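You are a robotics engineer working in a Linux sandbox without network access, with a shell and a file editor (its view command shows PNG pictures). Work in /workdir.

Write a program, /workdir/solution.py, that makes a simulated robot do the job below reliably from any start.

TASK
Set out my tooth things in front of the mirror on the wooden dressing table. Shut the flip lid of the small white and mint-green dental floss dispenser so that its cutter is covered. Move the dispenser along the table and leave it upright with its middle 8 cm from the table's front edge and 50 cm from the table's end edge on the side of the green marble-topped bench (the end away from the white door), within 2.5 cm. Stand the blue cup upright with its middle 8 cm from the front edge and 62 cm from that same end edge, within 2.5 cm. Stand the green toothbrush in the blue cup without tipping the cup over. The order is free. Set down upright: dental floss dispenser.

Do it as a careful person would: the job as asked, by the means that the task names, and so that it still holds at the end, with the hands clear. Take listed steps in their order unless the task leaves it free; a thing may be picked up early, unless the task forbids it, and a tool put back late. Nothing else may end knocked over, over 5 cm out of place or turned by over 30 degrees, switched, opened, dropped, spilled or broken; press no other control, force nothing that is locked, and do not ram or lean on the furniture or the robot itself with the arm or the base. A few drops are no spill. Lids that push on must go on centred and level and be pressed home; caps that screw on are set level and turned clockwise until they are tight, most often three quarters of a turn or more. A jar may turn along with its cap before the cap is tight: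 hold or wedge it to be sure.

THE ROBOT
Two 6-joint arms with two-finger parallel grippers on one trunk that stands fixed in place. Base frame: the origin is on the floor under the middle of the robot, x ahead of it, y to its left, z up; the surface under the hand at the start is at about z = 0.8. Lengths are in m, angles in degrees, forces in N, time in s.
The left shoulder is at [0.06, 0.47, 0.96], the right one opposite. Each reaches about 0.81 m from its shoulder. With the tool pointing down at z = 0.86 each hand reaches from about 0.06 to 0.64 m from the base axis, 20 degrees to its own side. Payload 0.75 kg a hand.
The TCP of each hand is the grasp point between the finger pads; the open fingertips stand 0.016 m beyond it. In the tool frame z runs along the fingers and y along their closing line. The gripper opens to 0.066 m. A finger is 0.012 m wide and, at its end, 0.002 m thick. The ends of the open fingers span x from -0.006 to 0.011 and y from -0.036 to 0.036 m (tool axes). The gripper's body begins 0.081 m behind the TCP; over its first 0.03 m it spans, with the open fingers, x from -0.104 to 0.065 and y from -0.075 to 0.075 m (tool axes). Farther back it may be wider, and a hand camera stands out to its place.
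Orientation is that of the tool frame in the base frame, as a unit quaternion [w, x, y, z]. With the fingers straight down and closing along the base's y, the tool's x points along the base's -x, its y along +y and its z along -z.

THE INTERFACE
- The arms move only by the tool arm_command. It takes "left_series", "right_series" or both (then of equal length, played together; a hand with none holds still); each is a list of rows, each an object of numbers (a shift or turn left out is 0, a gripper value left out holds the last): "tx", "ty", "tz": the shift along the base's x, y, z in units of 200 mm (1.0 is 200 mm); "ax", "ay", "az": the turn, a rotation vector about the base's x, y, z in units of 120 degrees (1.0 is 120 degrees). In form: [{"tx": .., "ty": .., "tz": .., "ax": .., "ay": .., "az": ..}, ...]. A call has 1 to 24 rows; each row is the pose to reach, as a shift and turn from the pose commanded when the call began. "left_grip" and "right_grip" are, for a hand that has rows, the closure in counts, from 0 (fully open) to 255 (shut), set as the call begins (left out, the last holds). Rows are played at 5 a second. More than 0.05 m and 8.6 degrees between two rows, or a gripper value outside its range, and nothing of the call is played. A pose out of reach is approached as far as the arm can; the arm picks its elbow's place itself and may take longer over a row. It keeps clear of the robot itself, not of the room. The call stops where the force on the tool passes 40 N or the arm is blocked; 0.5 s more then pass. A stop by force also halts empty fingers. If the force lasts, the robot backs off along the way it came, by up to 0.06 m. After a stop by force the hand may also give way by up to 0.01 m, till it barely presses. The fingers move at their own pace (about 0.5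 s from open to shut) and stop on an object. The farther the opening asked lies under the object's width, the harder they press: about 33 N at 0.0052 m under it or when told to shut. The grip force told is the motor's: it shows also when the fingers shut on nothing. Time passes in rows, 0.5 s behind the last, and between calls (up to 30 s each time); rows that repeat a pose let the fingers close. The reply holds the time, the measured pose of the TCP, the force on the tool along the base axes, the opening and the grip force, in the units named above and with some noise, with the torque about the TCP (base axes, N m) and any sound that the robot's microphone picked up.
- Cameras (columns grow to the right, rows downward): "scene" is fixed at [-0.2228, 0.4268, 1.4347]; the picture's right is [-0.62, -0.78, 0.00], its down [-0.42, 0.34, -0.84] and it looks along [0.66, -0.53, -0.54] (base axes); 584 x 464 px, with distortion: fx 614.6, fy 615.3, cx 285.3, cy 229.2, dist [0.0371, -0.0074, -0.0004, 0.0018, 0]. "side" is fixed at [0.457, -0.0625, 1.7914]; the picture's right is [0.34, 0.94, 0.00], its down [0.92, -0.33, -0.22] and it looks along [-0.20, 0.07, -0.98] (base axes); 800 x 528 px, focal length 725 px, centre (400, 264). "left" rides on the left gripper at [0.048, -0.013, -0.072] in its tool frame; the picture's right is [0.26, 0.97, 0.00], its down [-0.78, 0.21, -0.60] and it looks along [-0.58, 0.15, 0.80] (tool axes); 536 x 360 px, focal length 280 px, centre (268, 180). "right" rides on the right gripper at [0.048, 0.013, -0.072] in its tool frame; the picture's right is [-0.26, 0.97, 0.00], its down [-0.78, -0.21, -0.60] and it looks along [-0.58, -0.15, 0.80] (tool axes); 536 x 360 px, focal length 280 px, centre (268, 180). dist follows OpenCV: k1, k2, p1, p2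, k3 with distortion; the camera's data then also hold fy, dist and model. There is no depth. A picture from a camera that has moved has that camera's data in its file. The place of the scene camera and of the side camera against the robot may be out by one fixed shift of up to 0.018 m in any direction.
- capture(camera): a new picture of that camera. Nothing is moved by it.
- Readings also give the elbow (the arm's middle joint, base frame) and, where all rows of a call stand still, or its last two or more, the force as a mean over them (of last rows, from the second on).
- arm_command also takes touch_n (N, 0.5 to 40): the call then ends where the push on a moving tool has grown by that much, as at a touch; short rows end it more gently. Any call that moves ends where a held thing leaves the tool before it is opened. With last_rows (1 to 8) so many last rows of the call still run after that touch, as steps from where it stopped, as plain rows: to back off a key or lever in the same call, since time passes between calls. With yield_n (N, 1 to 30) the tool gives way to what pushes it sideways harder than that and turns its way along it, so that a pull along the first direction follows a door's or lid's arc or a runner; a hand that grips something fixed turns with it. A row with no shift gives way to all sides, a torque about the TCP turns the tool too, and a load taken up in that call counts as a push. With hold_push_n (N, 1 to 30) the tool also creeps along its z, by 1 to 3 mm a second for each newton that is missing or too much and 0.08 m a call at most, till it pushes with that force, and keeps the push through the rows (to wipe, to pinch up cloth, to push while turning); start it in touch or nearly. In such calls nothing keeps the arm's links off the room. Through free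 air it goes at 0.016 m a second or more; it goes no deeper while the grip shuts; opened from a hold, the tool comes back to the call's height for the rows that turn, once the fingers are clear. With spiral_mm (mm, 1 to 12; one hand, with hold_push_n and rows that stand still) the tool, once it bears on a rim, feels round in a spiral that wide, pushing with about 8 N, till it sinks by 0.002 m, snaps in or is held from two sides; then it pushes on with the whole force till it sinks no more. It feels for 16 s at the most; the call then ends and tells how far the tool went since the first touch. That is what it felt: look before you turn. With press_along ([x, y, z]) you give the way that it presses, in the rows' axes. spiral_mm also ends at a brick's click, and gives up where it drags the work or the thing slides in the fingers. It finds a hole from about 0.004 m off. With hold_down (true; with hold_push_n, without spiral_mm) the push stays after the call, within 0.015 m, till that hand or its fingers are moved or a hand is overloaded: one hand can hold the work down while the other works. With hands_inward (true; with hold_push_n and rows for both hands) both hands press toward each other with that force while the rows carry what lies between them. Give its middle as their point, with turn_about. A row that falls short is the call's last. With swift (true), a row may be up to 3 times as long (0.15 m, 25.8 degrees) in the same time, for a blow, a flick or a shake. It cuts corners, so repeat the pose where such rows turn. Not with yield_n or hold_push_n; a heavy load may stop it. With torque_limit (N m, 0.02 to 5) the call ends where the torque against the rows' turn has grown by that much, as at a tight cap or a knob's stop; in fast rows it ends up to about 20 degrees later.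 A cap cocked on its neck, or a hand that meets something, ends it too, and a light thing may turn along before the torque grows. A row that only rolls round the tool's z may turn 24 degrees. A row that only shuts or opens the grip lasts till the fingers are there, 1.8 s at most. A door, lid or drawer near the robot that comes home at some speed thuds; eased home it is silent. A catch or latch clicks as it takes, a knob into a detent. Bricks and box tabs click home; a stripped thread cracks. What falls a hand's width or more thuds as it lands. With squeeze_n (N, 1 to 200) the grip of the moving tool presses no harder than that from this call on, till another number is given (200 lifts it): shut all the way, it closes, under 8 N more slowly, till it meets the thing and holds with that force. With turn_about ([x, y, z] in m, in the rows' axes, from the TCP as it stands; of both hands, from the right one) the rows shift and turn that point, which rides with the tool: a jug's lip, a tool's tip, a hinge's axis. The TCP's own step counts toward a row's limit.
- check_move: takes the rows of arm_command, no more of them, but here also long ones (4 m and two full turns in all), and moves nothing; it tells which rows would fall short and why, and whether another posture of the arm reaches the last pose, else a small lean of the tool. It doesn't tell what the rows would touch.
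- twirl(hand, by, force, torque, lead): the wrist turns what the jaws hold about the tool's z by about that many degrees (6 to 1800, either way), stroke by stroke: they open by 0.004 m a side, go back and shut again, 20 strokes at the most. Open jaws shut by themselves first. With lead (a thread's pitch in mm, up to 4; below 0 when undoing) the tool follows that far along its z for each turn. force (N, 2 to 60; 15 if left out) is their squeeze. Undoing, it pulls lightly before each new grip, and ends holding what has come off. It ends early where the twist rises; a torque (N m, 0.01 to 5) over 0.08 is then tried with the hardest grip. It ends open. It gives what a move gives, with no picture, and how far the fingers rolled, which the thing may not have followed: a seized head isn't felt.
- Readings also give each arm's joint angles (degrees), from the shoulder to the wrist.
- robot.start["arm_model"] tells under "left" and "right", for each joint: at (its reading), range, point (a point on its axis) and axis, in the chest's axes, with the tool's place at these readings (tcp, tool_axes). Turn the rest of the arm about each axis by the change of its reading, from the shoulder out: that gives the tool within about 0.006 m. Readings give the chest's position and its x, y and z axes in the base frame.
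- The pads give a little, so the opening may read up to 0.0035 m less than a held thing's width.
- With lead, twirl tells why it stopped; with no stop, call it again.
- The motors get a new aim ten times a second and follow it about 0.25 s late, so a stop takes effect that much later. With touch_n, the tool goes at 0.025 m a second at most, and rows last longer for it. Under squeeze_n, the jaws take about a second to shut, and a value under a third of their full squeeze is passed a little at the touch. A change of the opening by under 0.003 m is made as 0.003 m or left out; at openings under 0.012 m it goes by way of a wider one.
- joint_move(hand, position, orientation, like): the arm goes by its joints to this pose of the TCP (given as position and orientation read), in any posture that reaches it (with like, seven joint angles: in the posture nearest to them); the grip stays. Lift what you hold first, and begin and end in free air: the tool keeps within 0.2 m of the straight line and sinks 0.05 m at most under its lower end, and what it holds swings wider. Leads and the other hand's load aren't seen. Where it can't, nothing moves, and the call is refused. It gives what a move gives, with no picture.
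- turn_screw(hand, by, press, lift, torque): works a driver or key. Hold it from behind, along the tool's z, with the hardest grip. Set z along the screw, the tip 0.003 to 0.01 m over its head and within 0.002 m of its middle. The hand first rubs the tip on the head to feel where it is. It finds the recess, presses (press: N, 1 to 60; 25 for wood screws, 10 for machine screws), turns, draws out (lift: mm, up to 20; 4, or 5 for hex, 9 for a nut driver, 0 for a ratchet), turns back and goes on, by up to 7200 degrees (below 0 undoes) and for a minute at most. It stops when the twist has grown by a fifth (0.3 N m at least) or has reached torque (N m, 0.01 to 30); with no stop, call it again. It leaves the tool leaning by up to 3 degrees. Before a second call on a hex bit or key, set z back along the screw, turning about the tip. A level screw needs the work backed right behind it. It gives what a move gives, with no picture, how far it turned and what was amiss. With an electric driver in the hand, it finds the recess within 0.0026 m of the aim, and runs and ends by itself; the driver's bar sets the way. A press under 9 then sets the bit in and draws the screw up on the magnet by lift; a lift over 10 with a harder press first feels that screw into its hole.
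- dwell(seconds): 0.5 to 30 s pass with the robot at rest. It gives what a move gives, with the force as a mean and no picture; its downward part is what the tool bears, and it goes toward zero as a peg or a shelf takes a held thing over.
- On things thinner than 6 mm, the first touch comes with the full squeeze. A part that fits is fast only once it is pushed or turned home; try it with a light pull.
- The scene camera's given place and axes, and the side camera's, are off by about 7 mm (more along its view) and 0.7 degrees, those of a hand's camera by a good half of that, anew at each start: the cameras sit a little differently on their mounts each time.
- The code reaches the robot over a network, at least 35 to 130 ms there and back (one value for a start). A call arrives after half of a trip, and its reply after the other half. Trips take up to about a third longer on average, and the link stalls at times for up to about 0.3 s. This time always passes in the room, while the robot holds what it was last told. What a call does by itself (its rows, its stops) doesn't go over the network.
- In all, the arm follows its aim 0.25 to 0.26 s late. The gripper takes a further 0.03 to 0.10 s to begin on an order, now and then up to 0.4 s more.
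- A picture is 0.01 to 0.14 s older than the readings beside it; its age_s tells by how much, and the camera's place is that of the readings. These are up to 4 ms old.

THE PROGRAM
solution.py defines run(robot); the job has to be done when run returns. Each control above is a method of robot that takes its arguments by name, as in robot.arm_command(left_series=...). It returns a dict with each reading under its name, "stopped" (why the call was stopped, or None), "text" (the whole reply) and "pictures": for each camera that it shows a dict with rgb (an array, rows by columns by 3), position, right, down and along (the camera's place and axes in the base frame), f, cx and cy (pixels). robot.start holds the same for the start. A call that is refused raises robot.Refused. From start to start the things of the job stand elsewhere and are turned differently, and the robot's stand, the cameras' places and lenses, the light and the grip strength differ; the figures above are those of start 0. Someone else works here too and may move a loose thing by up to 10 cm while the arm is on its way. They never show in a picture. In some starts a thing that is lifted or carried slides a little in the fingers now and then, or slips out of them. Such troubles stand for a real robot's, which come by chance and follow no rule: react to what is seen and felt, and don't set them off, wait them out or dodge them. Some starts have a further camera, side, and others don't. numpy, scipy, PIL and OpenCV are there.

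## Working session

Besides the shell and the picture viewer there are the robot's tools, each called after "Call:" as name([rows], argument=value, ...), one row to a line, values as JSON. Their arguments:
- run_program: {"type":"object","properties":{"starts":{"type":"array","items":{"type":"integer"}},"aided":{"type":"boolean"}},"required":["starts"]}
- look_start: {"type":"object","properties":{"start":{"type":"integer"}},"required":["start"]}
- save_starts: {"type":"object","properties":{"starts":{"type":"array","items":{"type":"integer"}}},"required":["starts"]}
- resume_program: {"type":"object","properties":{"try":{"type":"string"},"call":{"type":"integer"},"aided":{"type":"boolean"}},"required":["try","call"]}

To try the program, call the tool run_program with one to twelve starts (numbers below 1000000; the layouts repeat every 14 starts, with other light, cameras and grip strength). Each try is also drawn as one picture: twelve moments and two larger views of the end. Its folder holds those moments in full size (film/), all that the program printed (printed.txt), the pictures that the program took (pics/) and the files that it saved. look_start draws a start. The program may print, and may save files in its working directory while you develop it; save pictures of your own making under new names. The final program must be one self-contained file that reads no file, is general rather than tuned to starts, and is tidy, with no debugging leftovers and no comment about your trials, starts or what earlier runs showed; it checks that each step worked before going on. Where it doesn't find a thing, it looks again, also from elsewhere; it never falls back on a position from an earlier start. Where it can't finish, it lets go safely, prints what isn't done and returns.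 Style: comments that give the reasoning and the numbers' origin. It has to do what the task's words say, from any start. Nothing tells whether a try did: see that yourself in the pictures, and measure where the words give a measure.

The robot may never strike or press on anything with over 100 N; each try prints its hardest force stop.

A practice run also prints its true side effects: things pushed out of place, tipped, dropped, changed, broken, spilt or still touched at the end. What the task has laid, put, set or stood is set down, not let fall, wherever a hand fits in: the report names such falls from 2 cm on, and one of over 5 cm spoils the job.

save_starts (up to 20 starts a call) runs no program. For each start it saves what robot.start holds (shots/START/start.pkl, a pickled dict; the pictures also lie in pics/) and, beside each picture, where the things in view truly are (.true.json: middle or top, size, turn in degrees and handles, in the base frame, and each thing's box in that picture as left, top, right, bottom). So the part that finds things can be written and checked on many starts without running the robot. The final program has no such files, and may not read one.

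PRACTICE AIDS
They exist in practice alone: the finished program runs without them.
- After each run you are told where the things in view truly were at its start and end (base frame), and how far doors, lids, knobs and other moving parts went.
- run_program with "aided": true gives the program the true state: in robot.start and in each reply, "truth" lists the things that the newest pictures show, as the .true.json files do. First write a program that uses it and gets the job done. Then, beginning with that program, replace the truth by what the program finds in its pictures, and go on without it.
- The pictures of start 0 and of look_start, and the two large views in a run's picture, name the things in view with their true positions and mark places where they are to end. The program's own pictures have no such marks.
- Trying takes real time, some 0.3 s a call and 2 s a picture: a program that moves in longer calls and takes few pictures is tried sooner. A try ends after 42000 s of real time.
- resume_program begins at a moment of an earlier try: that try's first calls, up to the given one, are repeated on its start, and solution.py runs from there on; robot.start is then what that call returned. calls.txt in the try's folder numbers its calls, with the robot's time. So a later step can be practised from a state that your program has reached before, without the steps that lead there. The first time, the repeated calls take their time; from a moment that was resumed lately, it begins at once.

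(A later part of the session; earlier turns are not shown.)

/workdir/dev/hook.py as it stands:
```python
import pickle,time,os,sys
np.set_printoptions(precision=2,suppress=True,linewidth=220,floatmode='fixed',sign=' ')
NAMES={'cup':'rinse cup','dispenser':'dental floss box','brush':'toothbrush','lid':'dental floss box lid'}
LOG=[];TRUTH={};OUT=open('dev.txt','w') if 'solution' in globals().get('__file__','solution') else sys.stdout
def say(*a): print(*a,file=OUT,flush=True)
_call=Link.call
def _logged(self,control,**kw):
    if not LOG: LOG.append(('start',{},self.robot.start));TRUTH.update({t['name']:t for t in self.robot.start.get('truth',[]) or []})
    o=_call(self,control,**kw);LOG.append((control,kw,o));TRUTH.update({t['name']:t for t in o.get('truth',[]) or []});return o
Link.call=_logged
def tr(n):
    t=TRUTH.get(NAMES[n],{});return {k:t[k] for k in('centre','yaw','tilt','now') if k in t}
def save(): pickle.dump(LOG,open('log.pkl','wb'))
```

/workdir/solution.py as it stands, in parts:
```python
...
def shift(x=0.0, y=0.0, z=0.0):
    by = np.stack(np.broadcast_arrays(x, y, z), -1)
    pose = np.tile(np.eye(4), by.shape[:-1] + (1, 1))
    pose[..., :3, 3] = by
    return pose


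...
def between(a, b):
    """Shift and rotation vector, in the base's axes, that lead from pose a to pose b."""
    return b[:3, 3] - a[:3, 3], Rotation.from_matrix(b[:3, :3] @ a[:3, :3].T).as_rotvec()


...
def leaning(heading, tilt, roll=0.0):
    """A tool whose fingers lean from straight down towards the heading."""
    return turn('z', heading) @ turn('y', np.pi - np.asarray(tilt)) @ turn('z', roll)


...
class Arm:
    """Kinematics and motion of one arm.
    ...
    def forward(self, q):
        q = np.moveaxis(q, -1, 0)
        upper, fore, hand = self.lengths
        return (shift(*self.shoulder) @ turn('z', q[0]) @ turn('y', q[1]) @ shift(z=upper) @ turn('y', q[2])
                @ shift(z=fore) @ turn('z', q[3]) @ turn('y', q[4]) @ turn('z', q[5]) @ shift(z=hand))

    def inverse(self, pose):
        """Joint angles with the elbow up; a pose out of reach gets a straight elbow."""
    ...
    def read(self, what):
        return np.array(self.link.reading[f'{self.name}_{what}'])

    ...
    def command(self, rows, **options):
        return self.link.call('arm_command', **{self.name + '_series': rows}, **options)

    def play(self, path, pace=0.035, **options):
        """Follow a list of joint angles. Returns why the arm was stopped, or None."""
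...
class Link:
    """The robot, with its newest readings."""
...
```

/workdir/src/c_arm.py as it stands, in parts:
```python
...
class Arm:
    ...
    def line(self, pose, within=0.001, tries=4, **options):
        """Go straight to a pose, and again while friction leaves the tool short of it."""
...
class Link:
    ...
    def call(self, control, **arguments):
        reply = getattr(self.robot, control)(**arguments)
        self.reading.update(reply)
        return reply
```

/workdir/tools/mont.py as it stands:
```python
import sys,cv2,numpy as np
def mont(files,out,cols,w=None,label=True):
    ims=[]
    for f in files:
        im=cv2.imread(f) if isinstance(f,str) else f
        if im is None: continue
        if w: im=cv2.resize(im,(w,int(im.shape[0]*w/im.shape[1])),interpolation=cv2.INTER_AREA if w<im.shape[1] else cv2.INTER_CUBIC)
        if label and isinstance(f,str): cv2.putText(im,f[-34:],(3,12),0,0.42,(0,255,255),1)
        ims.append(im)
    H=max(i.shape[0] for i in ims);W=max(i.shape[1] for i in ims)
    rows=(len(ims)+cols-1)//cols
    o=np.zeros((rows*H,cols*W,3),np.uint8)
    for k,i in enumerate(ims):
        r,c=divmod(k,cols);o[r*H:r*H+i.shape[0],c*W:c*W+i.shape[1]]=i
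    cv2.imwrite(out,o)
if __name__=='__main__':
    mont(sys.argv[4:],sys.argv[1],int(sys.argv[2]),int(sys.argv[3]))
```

```bash
cd /workdir && cat runs/006_start0/dev.txt | cut -c1-220; ls runs/006_start0 runs/006_start0/pics | head -50 | tr '\n' ' '
```

```text
err [ 1.00 -0.52  4.05]
left saw ['cup', 'dispenser'] [ 383.57   11.90   66.87  109.21] {'centre': [0.382, 0.012, 0.818], 'yaw': 66.0, 'tilt': 0} 110.0
err [ 1.75 -5.22  8.01]
left saw ['cup', 'dispenser'] [ 379.74   15.18   66.51  107.30] {'centre': [0.382, 0.012, 0.818], 'yaw': 66.0, 'tilt': 0} 110.0
err [-1.50 -1.63  3.25]
left saw ['cup', 'dispenser', 'brush'] [ 379.65   12.91   65.63  106.68] {'centre': [0.382, 0.012, 0.818], 'yaw': 66.0, 'tilt': 0} 110.0
err [ 0.86  0.02  1.88]
left saw ['cup', 'dispenser'] [ 379.85   12.88   65.73  107.20] {'centre': [0.382, 0.012, 0.818], 'yaw': 66.0, 'tilt': 0} 110.0
err [-0.35  1.28 -3.16]
left saw ['cup', 'dispenser'] [ 379.77   13.00   65.67  107.34] {'centre': [0.382, 0.012, 0.818], 'yaw': 66.0, 'tilt': 0} 110.0
err [-4.01  0.25  5.45]
right saw ['cup', 'dispenser', 'brush'] [ 381.58   14.11   65.97  107.42] {'centre': [0.382, 0.012, 0.818], 'yaw': 66.0, 'tilt': 0} 110.0
err [ 1.73 -1.64  5.54]
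right saw ['cup', 'dispenser', 'brush'] [ 383.92   15.44   66.40  107.87] {'centre': [0.382, 0.012, 0.818], 'yaw': 66.0, 'tilt': 0} 110.0
err [ 0.46 -4.07 -1.06]
right saw ['cup', 'dispenser'] [ 383.59   15.12   66.30  108.15] {'centre': [0.382, 0.012, 0.818], 'yaw': 66.0, 'tilt': 0} 110.0
err [ 0.14  2.89  0.93]
right saw ['cup', 'brush'] [ 383.74   15.20   66.37  108.12] {'centre': [0.382, 0.012, 0.818], 'yaw': 66.0, 'tilt': 0} 110.0
err [-0.46 -0.94 -2.04]
right saw ['cup', 'dispenser'] [ 383.69   15.20   66.40  108.12] {'centre': [0.382, 0.012, 0.818], 'yaw': 66.0, 'tilt': 0} 110.0
[ 0.44  0.27 -0.06  0.07  0.73  0.63  1.18  0.54 -0.48 -1.36 -1.90 -0.28]
(np.float64(0.19199343132033642), -30, 0)
right saw ['dispenser', 'brush'] [ 383.65   15.15   66.25  108.64] {'centre': [0.382, 0.012, 0.818], 'yaw': 66.0, 'tilt': 0} 110.0
right saw ['dispenser'] [ 383.74   15.20   66.18  108.99] {'centre': [0.382, 0.012, 0.818], 'yaw': 66.0, 'tilt': 0} 110.0
to 0.03 0.03 at [-0.80 30.16 29.41] calls 2 None [ -9.10 -23.60  -0.30] 110.0 {'centre': [0.382, 0.012, 0.818], 'yaw': 66.0, 'tilt': 0} 
to 0.03 0.008 at [  2.09  30.77  11.81] calls 4 None [ 5.50 11.80 -3.80] 110.0 {'centre': [0.382, 0.012, 0.818], 'yaw': 66.0, 'tilt': 0} 
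to 0.024 0.008 at [  0.40  23.06   7.48] calls 3 None [-1.60 -4.00 -9.60] 110.0 {'centre': [0.382, 0.012, 0.818], 'yaw': 66.0, 'tilt': 0} 
to 0.02 0.009 at [  2.47  20.36  13.59] calls 3 None [ -8.30 -22.70   0.00] 110.2 {'centre': [0.382, 0.012, 0.818], 'yaw': 66.0, 'tilt': 0} 
to 0.016 0.011 at [-0.43 15.82 10.16] calls 1 None [12.50 33.00 -2.20] 110.7 {'centre': [0.384, 0.011, 0.818], 'yaw': 66.0, 'tilt': 0} 
to 0.012 0.013 at [-3.37 10.99  9.36] calls 3 None [  6.70  19.10   1.70] 119.8 {'centre': [0.387, 0.009, 0.818], 'yaw': 66.0, 'tilt': 0} 
to 0.008 0.015 at [  1.97   6.26  18.64] calls 3 None [  4.30  10.90   4.10] 122.5 {'centre': [0.388, 0.008, 0.818], 'yaw': 66.0, 'tilt': 0} 
to 0.004 0.016 at [-3.39  2.71 15.61] calls 3 None [-3.20 -7.40 -6.70] 122.5 {'centre': [0.388, 0.008, 0.818], 'yaw': 66.0, 'tilt': 0} 
to 0 0.016 at [-3.18 -1.63 12.24] calls 3 None [10.80 23.60 -3.00] 130.0 {'centre': [0.395, 0.003, 0.818], 'yaw': 67.0, 'tilt': 0} 
to -0.004 0.016 at [-2.34 -4.24 11.06] calls 3 None [  6.20  13.80   3.40] 130.0 {'centre': [0.395, 0.003, 0.818], 'yaw': 67.0, 'tilt': 0} 
to -0.008 0.015 at [ 0.25 -8.09 14.96] calls 3 None [ 3.50  9.60  3.90] 130.0 {'centre': [0.396, 0.003, 0.818], 'yaw': 67.0, 'tilt': 0} 
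to -0.011 0.013 at [  0.34 -10.93  13.88] calls 3 None [ -5.20 -12.00   3.90] 130.0 {'centre': [0.397, 0.002, 0.818], 'yaw': 67.0, 'tilt': 0} 
to -0.011 0.01 at [ -1.33 -12.37   6.55] calls 3 None [ 3.50  5.40 -7.70] 128.8 {'centre': [0.395, 0.002, 0.815], 'yaw': 67.0, 'tilt': 65} 
to -0.011 0.007 at [  2.69 -10.72  11.80] calls 3 None [-13.80 -27.60  -0.30] 128.8 {'centre': [0.395, 0.002, 0.815], 'yaw': 67.0, 'tilt': 65} 
to -0.011 0.05 at [  1.56 -11.65  49.90] calls 4 None [ 15.90  32.50   0.20] 128.8 {'centre': [0.395, 0.002, 0.815], 'yaw': 67.0, 'tilt': 65} 
runs/006_start0: calls.txt dev.txt film film.png log.pkl pics printed.txt solution.py  runs/006_start0/pics: 000_left.json 000_left.png 000_right.json 000_right.png 000_scene.json 000_scene.png 000_side.json 000_side.png 003_left.json 003_left.png 006_left.json 006_left.png 008_left.json 008_left.png 011_left.json 011_left.png 014_left.json 014_left.png 018_right.json 018_right.png 020_right.json 020_right.png 022_right.json 022_right.png 025_right.json 025_right.png 027_right.json 027_right.png 032_right.json 032_right.png 037_right.json 037_right.png 042_side.json 042_side.png 047_side.json 047_side.png 052_side.json 052_side.png 056_side.json 
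```

View /workdir/runs/006_start0/film.png

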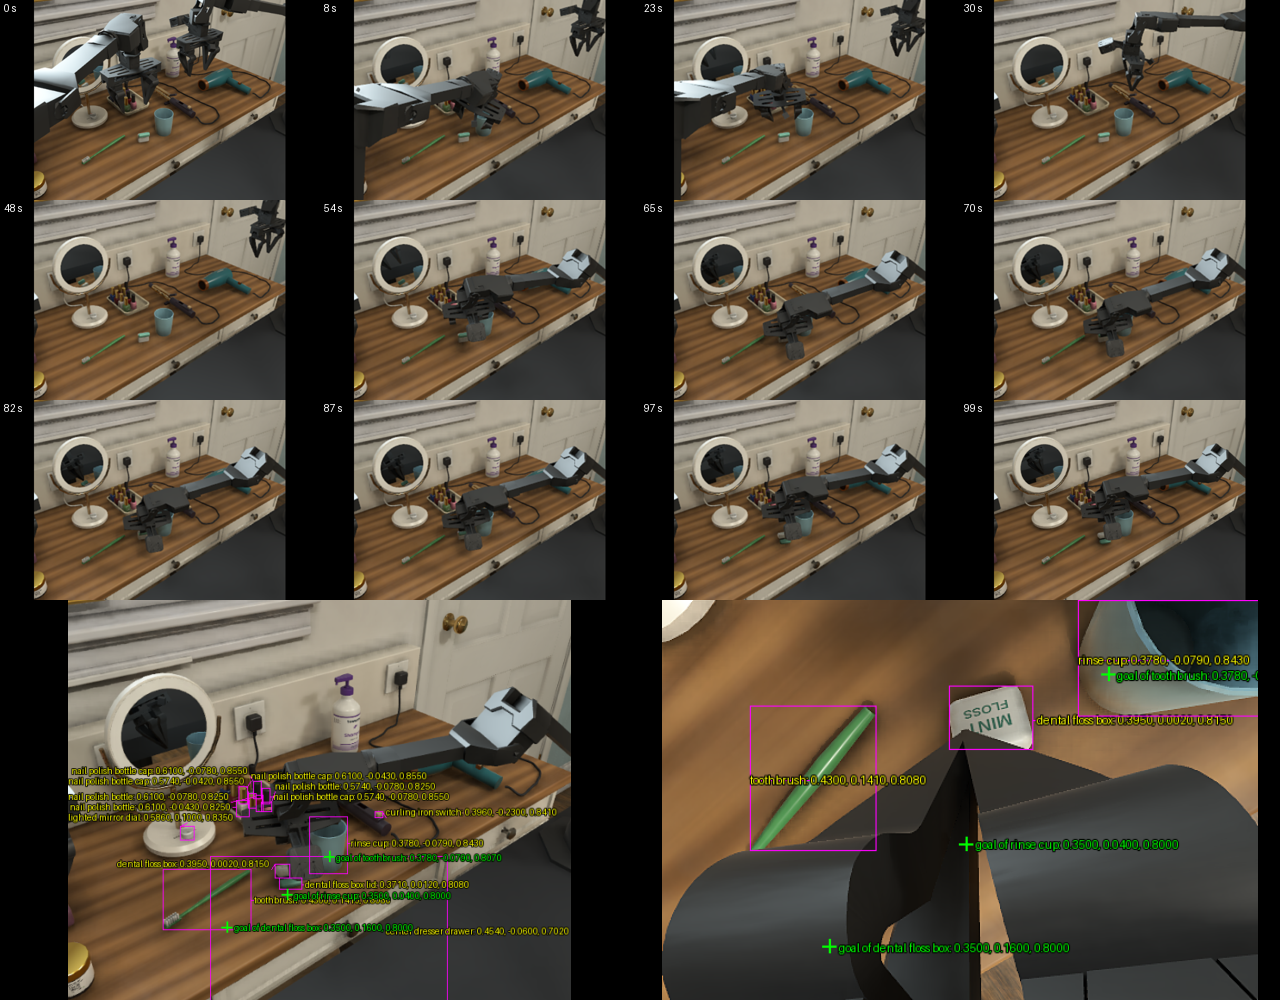

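```bash
cd /workdir && cat > dev/e4.py <<'E'
def run(robot):
    link=Link(robot);arms=L,R=Arm(link,'left'),Arm(link,'right')
    try:
        L.play([L.inverse(shift(.25,.42,1.08)@leaning(0,0))])
        a=R
        for P in (shift(.35,0.0,.97)@leaning(rad(58),rad(30)),shift(.30,-.15,.97)@leaning(rad(58),rad(30))):
            a.play([a.inverse(P)]);c=a.q+a.slack;say('posture',np.degrees(a.q))
            for j in (1,2,0,4):
                say('joint',j);c0=c.copy();q0=a.q
                s=.4 if j in(1,2) else .15
                for d in [s*8]+[-s]*10+[s]*10+[-s*8]:
                    n=c.copy();n[j]+=rad(d);by,ab=between(a.forward(c),a.forward(n));c=n
                    a.command([dict(zip(('tx','ty','tz','ax','ay','az'),np.r_[by/.2,ab/rad(120)].tolist()))])
                    say('%.2f'%np.degrees(c-c0)[j],np.degrees(a.q-q0),a.read('ft_force'),a.read('wrist_torque'))
    finally: save()
E
cat src/[a-e]_*.py dev/hook.py dev/e4.py > solution.py
```

```text
(no output)
```

Call:
run_program(starts=[0])

```text
start 0: the program ran to its end; ended at 140 s after 179 calls; force stops 0; side effects: none; picture: runs/007_start0/film.png
truly, at the start (base frame, m): dental floss box lid middle [0.367, 0.019, 0.842], turned to 110.0 degrees (shut 0.0, open 130.0); dental floss box middle [0.382, 0.012, 0.818], turned 66.0 degrees; dressing table top [0.362, -0.06, 0.8], turned -90.0 degrees; rinse cup middle [0.378, -0.079, 0.843], turned -162.0 degrees; toothbrush middle [0.43, 0.141, 0.808], turned 100.0 degrees; curling iron switch middle [0.396, -0.23, 0.841], slid to 0.0 (shut 0.0, open 0.022); mirror face middle [0.623, 0.1, 1.035], turned to 0.0 degrees (shut 0.0, open 40.0); hair wax jar lid middle [0.4, 0.382, 0.843], turned -91.0 degrees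; curling iron middle [0.513, -0.23, 0.821], turned 0.0 degrees; hair wax jar middle [0.4, 0.382, 0.823], turned -91.0 degrees; nail polish bottle cap middle [0.574, -0.078, 0.855], turned -85.0 degrees; nail polish bottle cap middle [0.574, -0.042, 0.855], turned -82.0 degrees; lighted mirror dial middle [0.586, 0.1, 0.835], turned to 0.0 degrees (shut 0.0, open 120.0); curling iron clamp middle [0.546, -0.23, 0.844], turned to -0.0 degrees (shut 0.0, open 25.0); nail polish bottle middle [0.574, -0.078, 0.825], turned -85.0 degrees; nail polish bottle middle [0.574, -0.042, 0.825], turned -82.0 degrees
truly, at the end (base frame, m): dental floss box lid middle [0.367, 0.019, 0.842], turned to 110.0 degrees (shut 0.0, open 130.0); dental floss box middle [0.382, 0.012, 0.818], turned 66.0 degrees; dressing table top [0.362, -0.06, 0.8], turned -90.0 degrees; rinse cup middle [0.378, -0.079, 0.843], turned -162.0 degrees; toothbrush middle [0.43, 0.141, 0.808], turned 100.0 degrees; curling iron switch middle [0.396, -0.23, 0.841], slid to 0.0 (shut 0.0, open 0.022); curling iron middle [0.513, -0.23, 0.821], turned 0.0 degrees; lipstick cap middle [0.36, 0.52, 0.847], turned -94.0 degrees; hair wax jar lid middle [0.4, 0.382, 0.843], turned -91.0 degrees; lipstick cap middle [0.391, 0.521, 0.847], turned -89.0 degrees; lipstick middle [0.36, 0.52, 0.832], turned -94.0 degrees; curling iron clamp middle [0.546, -0.23, 0.844], turned to -0.0 degrees (shut 0.0, open 25.0); hair wax jar middle [0.4, 0.382, 0.823], turned -91.0 degrees; lipstick cap middle [0.42, 0.52, 0.847], turned -84.0 degrees; claw hair clip jaw middle [0.396, 0.462, 0.815], turned to -0.0 degrees (shut 0.0, open 38.0); lipstick middle [0.391, 0.521, 0.832], turned -89.0 degrees
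truly, parts that move: dental floss box lid turns from 0 (shut) to 130 (open) degrees: 110 at the start, 110 to 110 on the way, 110 at the end; curling iron switch slides from 0 (shut) to 22 (open) mm: 0 at the start, 0 to 0 on the way, 0 at the end; mirror face turns from 0 (shut) to 40 (open) degrees: 0 at the start, 0 to 0 on the way, 0 at the end; lighted mirror dial turns from 0 (shut) to 120 (open) degrees: 0 at the start, 0 to 0 on the way, 0 at the end; curling iron clamp turns from 0 (shut) to 25 (open) degrees: -0 at the start, -0 to -0 on the way, -0 at the end; claw hair clip jaw turns from 0 (shut) to 38 (open) degrees: -0 at the start, -0 to -0 on the way, -0 at the end; center dresser drawer slides from 0 (shut) to 328 (open) mm: 0 at the start, 0 to 0 on the way, 0 at the end
```

```bash
cd /workdir && sed -n 1,70p runs/007_start0/dev.txt | cut -c1-110; echo; sed -n 94,140p runs/007_start0/dev.txt | cut -c1-50
```

```text
posture [57.97 32.39 73.25  1.65 45.82 -1.30]
joint 1
3.20 [-0.04  2.96  0.40 -0.10 -0.46 -0.22] [-2.00 -3.90  3.10] [ 0.00  0.07  0.01]
2.80 [-0.03  3.12  0.35 -0.18 -0.15 -0.09] [-5.20 -9.30 -1.30] [ 0.27 -0.09 -0.01]
2.40 [-0.03  3.19  0.24 -0.12 -0.17  0.13] [ 2.30  4.00  2.00] [-0.36  0.12  0.07]
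2.00 [-0.05  3.12  0.42 -0.04 -0.43  0.06] [ 2.60  5.00  0.70] [-0.26  0.10 -0.02]
1.60 [-0.13  3.12  0.53 -0.08 -0.74 -0.16] [  9.00  12.20   0.70] [-0.16  0.16  0.04]
1.20 [-0.14  3.12  0.43  0.14 -0.35 -0.29] [ 9.90 15.10 -0.70] [-0.35  0.12  0.03]
0.80 [-0.16  3.08  0.50  0.23 -0.24 -0.40] [ 1.30  4.00 -7.60] [ 0.19 -0.21  0.00]
0.40 [-0.19  2.81  0.44  0.29 -0.35 -0.40] [ 5.50  9.50 -5.20] [ 0.06 -0.08  0.03]
-0.00 [-0.17  2.24  0.47  0.27 -0.33 -0.42] [ 8.80 13.60 -2.50] [-0.35  0.12  0.01]
-0.40 [-0.10  1.61  0.68 -0.31 -0.64 -0.01] [ 12.10  17.30   0.20] [-0.27  0.27 -0.02]
-0.80 [-0.21  1.42  0.68 -0.19 -0.68  0.30] [ 8.00 10.70 -3.60] [ 0.22 -0.02 -0.01]
-0.40 [-0.17  1.40  0.71 -0.23 -0.95  0.35] [ 10.40  16.30   0.90] [-0.24  0.25  0.05]
-0.00 [-0.18  1.39  0.69 -0.06 -0.81 -0.01] [ 2.80  3.90 -3.70] [ 0.26 -0.25  0.00]
0.40 [-0.16  1.33  0.74 -0.06 -0.55  0.01] [-2.10 -3.10 -4.70] [ 0.28 -0.08  0.00]
0.80 [-0.15  1.33  0.72 -0.18 -0.70 -0.02] [ 3.20  4.10  1.00] [ 0.03  0.07 -0.02]
1.20 [-0.12  1.36  0.84  0.17 -0.89 -0.24] [ 3.30  6.80  4.90] [-0.38  0.12 -0.01]
1.60 [-0.15  1.47  0.78  0.25 -0.82 -0.25] [-4.70 -6.00  2.40] [ 0.20 -0.11 -0.03]
2.00 [-0.22  1.96  0.79  0.12 -0.58 -0.30] [-8.20 -9.60 -0.30] [ 0.22 -0.22  0.00]
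2.40 [-0.24  2.04  0.93  0.16 -1.07 -0.41] [ 1.70  2.20  6.60] [-0.32  0.14  0.02]
2.80 [-0.27  2.63  0.85  0.29 -0.95 -0.56] [-1.00 -2.00  4.40] [-0.06  0.13 -0.01]
3.20 [-0.23  3.04  0.86  0.13 -0.79 -0.38] [-3.20 -4.10  2.20] [ 0.23 -0.13 -0.02]
0.00 [-0.30  2.16  0.82  0.26 -0.71 -0.46] [ 7.30 11.80 -3.90] [ 0.23 -0.23 -0.02]
joint 2
3.20 [ 0.12 -0.26  2.71 -0.32  0.18  0.36] [12.10 16.90 -1.70] [-0.02  0.07 -0.02]
2.80 [ 0.21 -0.39  2.88 -0.37  0.14  0.46] [ 6.60 10.10 -3.00] [-0.31  0.12  0.03]
2.40 [ 0.21 -0.34  2.63 -0.30  0.17  0.37] [-2.30 -2.50 -8.40] [ 0.21 -0.21  0.01]
2.00 [ 0.19 -0.41  2.57 -0.11 -0.01  0.08] [ 0.80  3.50 -6.00] [-0.31  0.15  0.01]
1.60 [ 0.17 -0.35  1.88 -0.08  0.45  0.16] [-2.10 -2.60 -8.80] [ 0.27 -0.21  0.00]
1.20 [ 0.12 -0.38  1.62  0.08  0.45  0.03] [-1.00 -0.50 -6.20] [-0.24  0.03  0.00]
0.80 [ 0.16 -0.38  0.68 -0.01  0.60  0.19] [-3.90 -4.80 -7.70] [ 0.02 -0.09 -0.01]
0.40 [ 0.15 -0.38  0.54 -0.44  0.27  0.19] [ 3.50  4.00 -3.30] [-0.29  0.26  0.04]
0.00 [ 0.19 -0.42  0.21 -0.53  0.31  0.90] [-1.20 -2.90 -7.50] [ 0.18 -0.12  0.02]
-0.40 [ 0.19 -0.44 -0.15 -0.40  0.37  0.78] [-1.20 -1.60 -6.10] [-0.26  0.11  0.04]
-0.80 [ 0.18 -0.42 -0.90 -0.41  0.58  0.74] [-4.00 -4.30 -8.40] [ 0.25 -0.22  0.03]
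-0.40 [ 0.17 -0.47 -0.85 -0.44  0.31  0.84] [  9.70  15.90   1.30] [-0.36  0.11  0.01]
0.00 [ 0.20 -0.50 -0.54 -0.73  0.13  1.02] [  8.80  12.80   0.60] [-0.05  0.17 -0.01]
0.40 [ 0.19 -0.48 -0.28 -0.38  0.12  0.87] [ 8.10 14.10 -0.50] [ 0.16 -0.22 -0.01]
0.80 [ 0.16 -0.56  0.45 -0.29 -0.01  0.68] [  8.50  14.80   0.40] [ 0.05  0.06 -0.03]
1.20 [ 0.23 -0.57  0.67 -0.58  0.17  0.86] [ 7.70  9.40 -0.30] [ 0.30 -0.09  0.00]
1.60 [ 0.20 -0.58  1.30 -0.52  0.08  0.75] [  9.60  15.00   0.80] [-0.31  0.23  0.02]
2.00 [ 0.17 -0.57  1.64 -0.62  0.03  0.77] [  9.70  14.70   1.50] [-0.16  0.06  0.02]
2.40 [ 0.16 -0.64  2.02 -0.29  0.13  0.47] [ 3.70  6.50 -2.70] [ 0.33 -0.07 -0.06]
2.80 [ 0.17 -0.63  2.55 -0.29 -0.14  0.53] [  9.10  15.30   0.40] [-0.25  0.24 -0.01]
3.20 [ 0.14 -0.68  2.93 -0.38 -0.13  0.50] [ 8.70 14.30 -0.30] [ 0.12  0.00 -0.04]
0.00 [ 0.12 -0.64  0.75 -0.40 -0.00  0.49] [-3.70 -4.10 -5.80] [-0.15  0.14 -0.03]
joint 0
1.20 [ 0.87  0.02 -0.32  0.11  0.01 -0.19] [-2.20 -4.70 -4.20] [-0.34  0.15  0.04]
1.05 [ 0.85 -0.04 -0.26  0.32 -0.19 -0.33] [-2.20 -1.90 -4.80] [-0.21  0.06  0.00]
0.90 [ 0.88 -0.05 -0.33  0.30 -0.11 -0.29] [-3.10 -3.10 -5.90] [-0.08 -0.02  0.00]
0.75 [ 0.70 -0.08 -0.37  0.47 -0.04 -0.72] [-1.70 -0.80 -4.00] [-0.26  0.03  0.02]
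0.60 [ 0.70 -0.12 -0.31 -0.12 -0.26 -0.14] [-4.00 -6.50 -7.30] [ 0.28 -0.10  0.00]
0.45 [ 0.72 -0.12 -0.46 -0.14 -0.12 -0.10] [-4.50 -6.30 -6.50] [ 0.32 -0.09  0.00]
0.30 [ 0.58 -0.05 -0.71 -0.10  0.08 -0.11] [-1.40 -1.20 -4.10] [-0.28  0.08  0.05]
0.15 [ 0.34 -0.07 -0.65  0.05 -0.14 -0.22] [ 1.70  4.10 -1.50] [-0.34  0.14  0.00]
-0.00 [ 0.11 -0.06 -0.70  0.15 -0.08 -0.34] [ 0.30  2.00 -4.60] [ 0.16 -0.21  0.05]
-0.15 [-0.04 -0.11 -0.69  0.23  0.06 -0.27] [ 0.50  3.40 -2.80] [ 0.09 -0.18  0.01]
-0.30 [-0.19 -0.09 -0.75  0.16  0.26 -0.06] [ 0.50  1.20 -4.30] [-0.01  0.07 -0.02]
-0.15 [-0.12 -0.17 -0.61 -0.25  0.05  0.49] [ 4.30  5.40 -2.00] [-0.23  0.25  0.01]
-0.00 [-0.07 -0.15 -0.71  0.02 -0.09  0.08] [ 5.20  8.40  0.70] [-0.37  0.12  0.02]
0.15 [-0.01 -0.14 -0.69  0.20 -0.07  0.04] [ 5.60  6.60 -1.20] [-0.19  0.14  0.03]
0.30 [ 0.06 -0.20 -0.68  0.31  0.08 -0.21] [-2.10 -4.30 -5.00] [ 0.30 -0.12 -0.07]
0.45 [ 0.38 -0.24 -0.68 -0.03  0.07  0.03] [-0.40 -3.30 -3.90] [ 0.26 -0.11 -0.02]
0.60 [ 0.50 -0.27 -0.61 -0.10  0.03  0.19] [-1.90 -4.00 -5.40] [ 0.33 -0.09 -0.02]
0.75 [ 0.66 -0.25 -0.70 -0.13  0.19  0.37] [-0.30 -1.50 -4.30] [ 0.14 -0.01  0.01]
0.90 [ 0.68 -0.22 -0.74  0.28 -0.05 -0.11] [ 3.70  5.80 -0.50] [-0.35  0.11  0.00]
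1.05 [ 0.80 -0.26 -0.74  0.25 -0.01 -0.13] [ 2.60  1.20 -1.70] [-0.22  0.14  0.05]
1.20 [ 0.96 -0.31 -0.66  0.13 -0.16 -0.06] [ 2.20  1.30 -1.00] [ 0.20  0.01 -0.07]
0.00 [ 0.20 -0.23 -0.82  0.18 -0.11 -0.16] [ 0.10  2.00 -1.50] [-0.05 -0.06 -0.01]

posture [ 51.45   3.60 107.88   5.96  37.54 -10.14
joint 1
3.20 [-0.25  1.01  0.42  0.08 -0.20 -0.45] [ 0.90 
2.80 [-0.35  1.08  0.52  0.12 -0.11 -0.58] [ 0.50 
2.40 [-0.35  1.07  0.58  0.12 -0.16 -0.58] [ 3.10 
2.00 [-0.36  1.07  0.60  0.14 -0.18 -0.60] [ 4.70 
1.60 [-0.27  1.12  0.49 -0.15 -0.07 -0.27] [ 7.50 
1.20 [-0.36  1.07  0.58  0.16 -0.03 -0.55] [ 4.10 
0.80 [-0.27  0.84  0.51 -0.07  0.00 -0.26] [ 5.60 
0.40 [-0.38  0.43  0.55  0.17 -0.03 -0.57] [ 4.20 
0.00 [-0.43 -0.02  0.48  0.32 -0.38 -0.83] [  9.00
-0.40 [-0.37 -0.38  0.59  0.26 -0.40 -0.62] [ 6.30
-0.80 [-0.35 -0.74  0.56  0.11 -0.25 -0.54] [ 7.10
-0.40 [-0.35 -0.75  0.63  0.12 -0.31 -0.55] [  9.9
0.00 [-0.35 -0.74  0.72  0.09 -0.38 -0.48] [ 6.00 
0.40 [-0.34 -0.76  0.76  0.09 -0.40 -0.48] [ 5.00 
0.80 [-0.36 -0.76  0.82  0.13 -0.57 -0.70] [ 1.40 
1.20 [-0.38 -0.74  0.82  0.15 -0.59 -0.73] [ 1.60 
1.60 [-0.33 -0.48  0.85  0.06 -0.62 -0.57] [-0.70 
2.00 [-0.35 -0.12  0.87  0.13 -0.65 -0.65] [ 0.10 
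2.40 [-0.40  0.12  1.01  0.23 -0.63 -0.83] [-0.30 
2.80 [-0.41  0.68  1.10  0.18 -0.36 -0.80] [-4.50 
3.20 [-0.33  1.07  1.06  0.10 -0.48 -0.69] [-2.00 
0.00 [-0.36  0.21  0.92 -0.19 -0.34 -0.18] [ 0.50 
joint 2
3.20 [-0.03 -0.51  2.31 -0.11  0.24  0.12] [ 10.40
2.80 [-0.05 -0.58  2.61  0.09  0.35  0.02] [ 1.00 
2.40 [ 0.16 -0.55  2.55 -0.14  0.26  0.38] [ 0.20 
2.00 [ 0.20 -0.63  2.36 -0.22  0.15  0.52] [ 1.20 
1.60 [ 0.19 -0.58  1.97 -0.20  0.23  0.52] [ 0.90 
1.20 [ 0.20 -0.59  1.58 -0.20  0.34  0.59] [ 0.00 
0.80 [ 0.25 -0.60  1.10 -0.23  0.20  0.60] [-1.60 
0.40 [ 0.14 -0.64  0.69  0.39  0.25 -0.47] [-2.30 
0.00 [ 0.12 -0.69  0.40  0.12 -0.03 -0.01] [-1.00 
-0.40 [ 0.13 -0.65 -0.27  0.06  0.22  0.02] [-2.10
-0.80 [ 0.06 -0.59 -0.98  0.18  0.36 -0.15] [-2.70
-0.40 [-0.08 -0.63 -0.91  0.58 -0.06 -0.78] [ 7.40
0.00 [-0.01 -0.69 -0.81  0.36 -0.07 -0.58] [ 6.50 
0.40 [ 0.01 -0.73 -0.08  0.31 -0.11 -0.45] [  7.20
0.80 [-0.04 -0.73  0.23  0.33 -0.18 -0.52] [ 7.10 
1.20 [-0.11 -0.70  0.75  0.45 -0.06 -0.82] [  8.50
1.60 [-0.09 -0.74  1.02 -0.02 -0.03  0.07] [ 8.50 
2.00 [-0.08 -0.72  1.44  0.17  0.04 -0.26] [ 8.20 
2.40 [-0.02 -0.79  2.03  0.02 -0.05 -0.17] [  7.40
2.80 [-0.05 -0.80  2.14  0.15  0.31 -0.37] [ 7.20 
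3.20 [-0.06 -0.85  2.78  0.21  0.10 -0.39] [  9.80
0.00 [ 0.00 -0.82  0.31  0.12  0.21  0.06] [-1.40 
```

```bash
cd /workdir && cat > dev/e5.py <<'E'
def run(robot):
    link=Link(robot);arms=L,R=Arm(link,'left'),Arm(link,'right')
    try:
        L.play([L.inverse(shift(.25,.42,1.08)@leaning(0,0))])
        P=shift(.30,-.08,1.02)
        for r in(0,90,-90,160):
            R.play([R.inverse(P@leaning(rad(90),rad(20),rad(r)))]);R.line(P@leaning(rad(90),rad(20),rad(r)))
            if r==0:
                Q=shift(.30,.16,1.06)@leaning(rad(-90),rad(50));L.play([L.inverse(Q)])
            for c in('left','side','scene'): link.call('capture',camera=c)
        L.play([L.inverse(shift(.25,.42,1.08)@leaning(0,0))])
        for t,r in((45,0),(55,0),(45,90),(45,160)):
            P=shift(.33,-.1,.97)@leaning(rad(90),rad(t),rad(r));Q=shift(.33,.1,.97)@leaning(rad(-90),rad(t))
            say(np.degrees(R.inverse(P)),np.degrees(L.inverse(Q)))
            R.play([R.inverse(P)]);L.play([L.inverse(Q)]);R.line(P);L.line(Q)
            o=robot.check_move(right_series=[dict(ty=.01*k/.2) for k in range(1,22)]);say(t,r,o['text'][:700])
    finally: save()
E
sed -i 's/SLACK = rad(.*/SLACK = rad([0.12, 0.85, 0.25, 0.0, 0.05, 0.0])/; s/LOW, HIGH = .*/LOW, HIGH = rad([-150, -25, 20, -150, 14, -165]), rad([150, 76, 150, 150, 118, 165])/' src/c_arm.py
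cat src/[a-e]_*.py dev/hook.py dev/e5.py > solution.py
```

```text
(no output)
```

Call:
run_program(starts=[0], aided=true)

```text
start 0: the program crashed; ended at 43 s after 35 calls; force stops 0; side effects: none; picture: runs/008_start0/film.png
truly, at the start (base frame, m): dental floss box lid middle [0.367, 0.019, 0.842], turned to 110.0 degrees (shut 0.0, open 130.0); dental floss box middle [0.382, 0.012, 0.818], turned 66.0 degrees; dressing table top [0.362, -0.06, 0.8], turned -90.0 degrees; rinse cup middle [0.378, -0.079, 0.843], turned -162.0 degrees; toothbrush middle [0.43, 0.141, 0.808], turned 100.0 degrees; curling iron switch middle [0.396, -0.23, 0.841], slid to 0.0 (shut 0.0, open 0.022); mirror face middle [0.623, 0.1, 1.035], turned to 0.0 degrees (shut 0.0, open 40.0); hair wax jar lid middle [0.4, 0.382, 0.843], turned -91.0 degrees; curling iron middle [0.513, -0.23, 0.821], turned 0.0 degrees; hair wax jar middle [0.4, 0.382, 0.823], turned -91.0 degrees; nail polish bottle cap middle [0.574, -0.078, 0.855], turned -85.0 degrees; nail polish bottle cap middle [0.574, -0.042, 0.855], turned -82.0 degrees; lighted mirror dial middle [0.586, 0.1, 0.835], turned to 0.0 degrees (shut 0.0, open 120.0); curling iron clamp middle [0.546, -0.23, 0.844], turned to -0.0 degrees (shut 0.0, open 25.0); nail polish bottle middle [0.574, -0.078, 0.825], turned -85.0 degrees; nail polish bottle middle [0.574, -0.042, 0.825], turned -82.0 degrees
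truly, at the end (base frame, m): dental floss box lid middle [0.367, 0.019, 0.842], turned to 110.0 degrees (shut 0.0, open 130.0); dental floss box middle [0.382, 0.012, 0.818], turned 66.0 degrees; dressing table top [0.362, -0.06, 0.8], turned -90.0 degrees; rinse cup middle [0.378, -0.079, 0.843], turned -162.0 degrees; toothbrush middle [0.43, 0.141, 0.808], turned 100.0 degrees; curling iron switch middle [0.396, -0.23, 0.841], slid to 0.0 (shut 0.0, open 0.022); curling iron middle [0.513, -0.23, 0.821], turned 0.0 degrees; nail polish bottle cap middle [0.574, -0.078, 0.855], turned -85.0 degrees; nail polish bottle cap middle [0.574, -0.042, 0.855], turned -82.0 degrees; lipstick cap middle [0.36, 0.52, 0.847], turned -94.0 degrees; hair wax jar lid middle [0.4, 0.382, 0.843], turned -91.0 degrees; curling iron clamp middle [0.546, -0.23, 0.844], turned to -0.0 degrees (shut 0.0, open 25.0); nail polish bottle middle [0.574, -0.078, 0.825], turned -85.0 degrees; lipstick cap middle [0.391, 0.521, 0.847], turned -89.0 degrees; nail polish bottle middle [0.574, -0.042, 0.825], turned -82.0 degrees; center dresser drawer middle [0.454, -0.06, 0.702], slid to 0.0 (shut 0.0, open 0.328)
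truly, parts that move: dental floss box lid turns from 0 (shut) to 130 (open) degrees: 110 at the start, 110 to 110 on the way, 110 at the end; curling iron switch slides from 0 (shut) to 22 (open) mm: 0 at the start, 0 to 0 on the way, 0 at the end; mirror face turns from 0 (shut) to 40 (open) degrees: 0 at the start, 0 to 0 on the way, 0 at the end; lighted mirror dial turns from 0 (shut) to 120 (open) degrees: 0 at the start, 0 to 0 on the way, 0 at the end; curling iron clamp turns from 0 (shut) to 25 (open) degrees: -0 at the start, -0 to -0 on the way, -0 at the end; claw hair clip jaw turns from 0 (shut) to 38 (open) degrees: -0 at the start, -0 to -0 on the way, -0 at the end; center dresser drawer slides from 0 (shut) to 328 (open) mm: 0 at the start, 0 to 0 on the way, 0 at the end
Traceback (most recent call last):
  File "solution.py", line 599, in run
    R.play([R.inverse(P)]);L.play([L.inverse(Q)]);R.line(P);L.line(Q)
                           ~~~~~~^^^^^^^^^^^^^^^^
  File "solution.py", line 228, in play
    stopped = self.command(rows, **options)['stopped']
              ~~~~~~~~~~~~^^^^^^^^^^^^^^^^^
  File "solution.py", line 210, in command
    return self.link.call('arm_command', **{self.name + '_series': rows}, **options)
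           ~~~~~~~~~~~~~~^^^^^^^^^^^^^^^^^^^^^^^^^^^^^^^^^^^^^^^^^^^^^^^^^^^^^^^^^^^
  File "solution.py", line 580, in _logged
    o=_call(self,control,**kw);LOG.append((control,kw,o));TRUTH.update({t['name']:t for t in o.get('truth',[]) or []});return o
  File "solution.py", line 258, in call
    reply = getattr(self.robot, control)(**arguments)
Refused: row 2 steps farther than a row can; nothing moved
```

```bash
cd /workdir && d=$(ls -d runs/*|tail -1); cat $d/dev.txt | cut -c1-700; python3 tools/mont.py view/a.png 3 640 $(ls $d/pics/*.png | grep -v 000_)
```

```text
[ 40.27  16.95 101.18  52.90  42.57 -84.08] [-40.30  16.96 101.15 -52.88  42.56  84.04]
```

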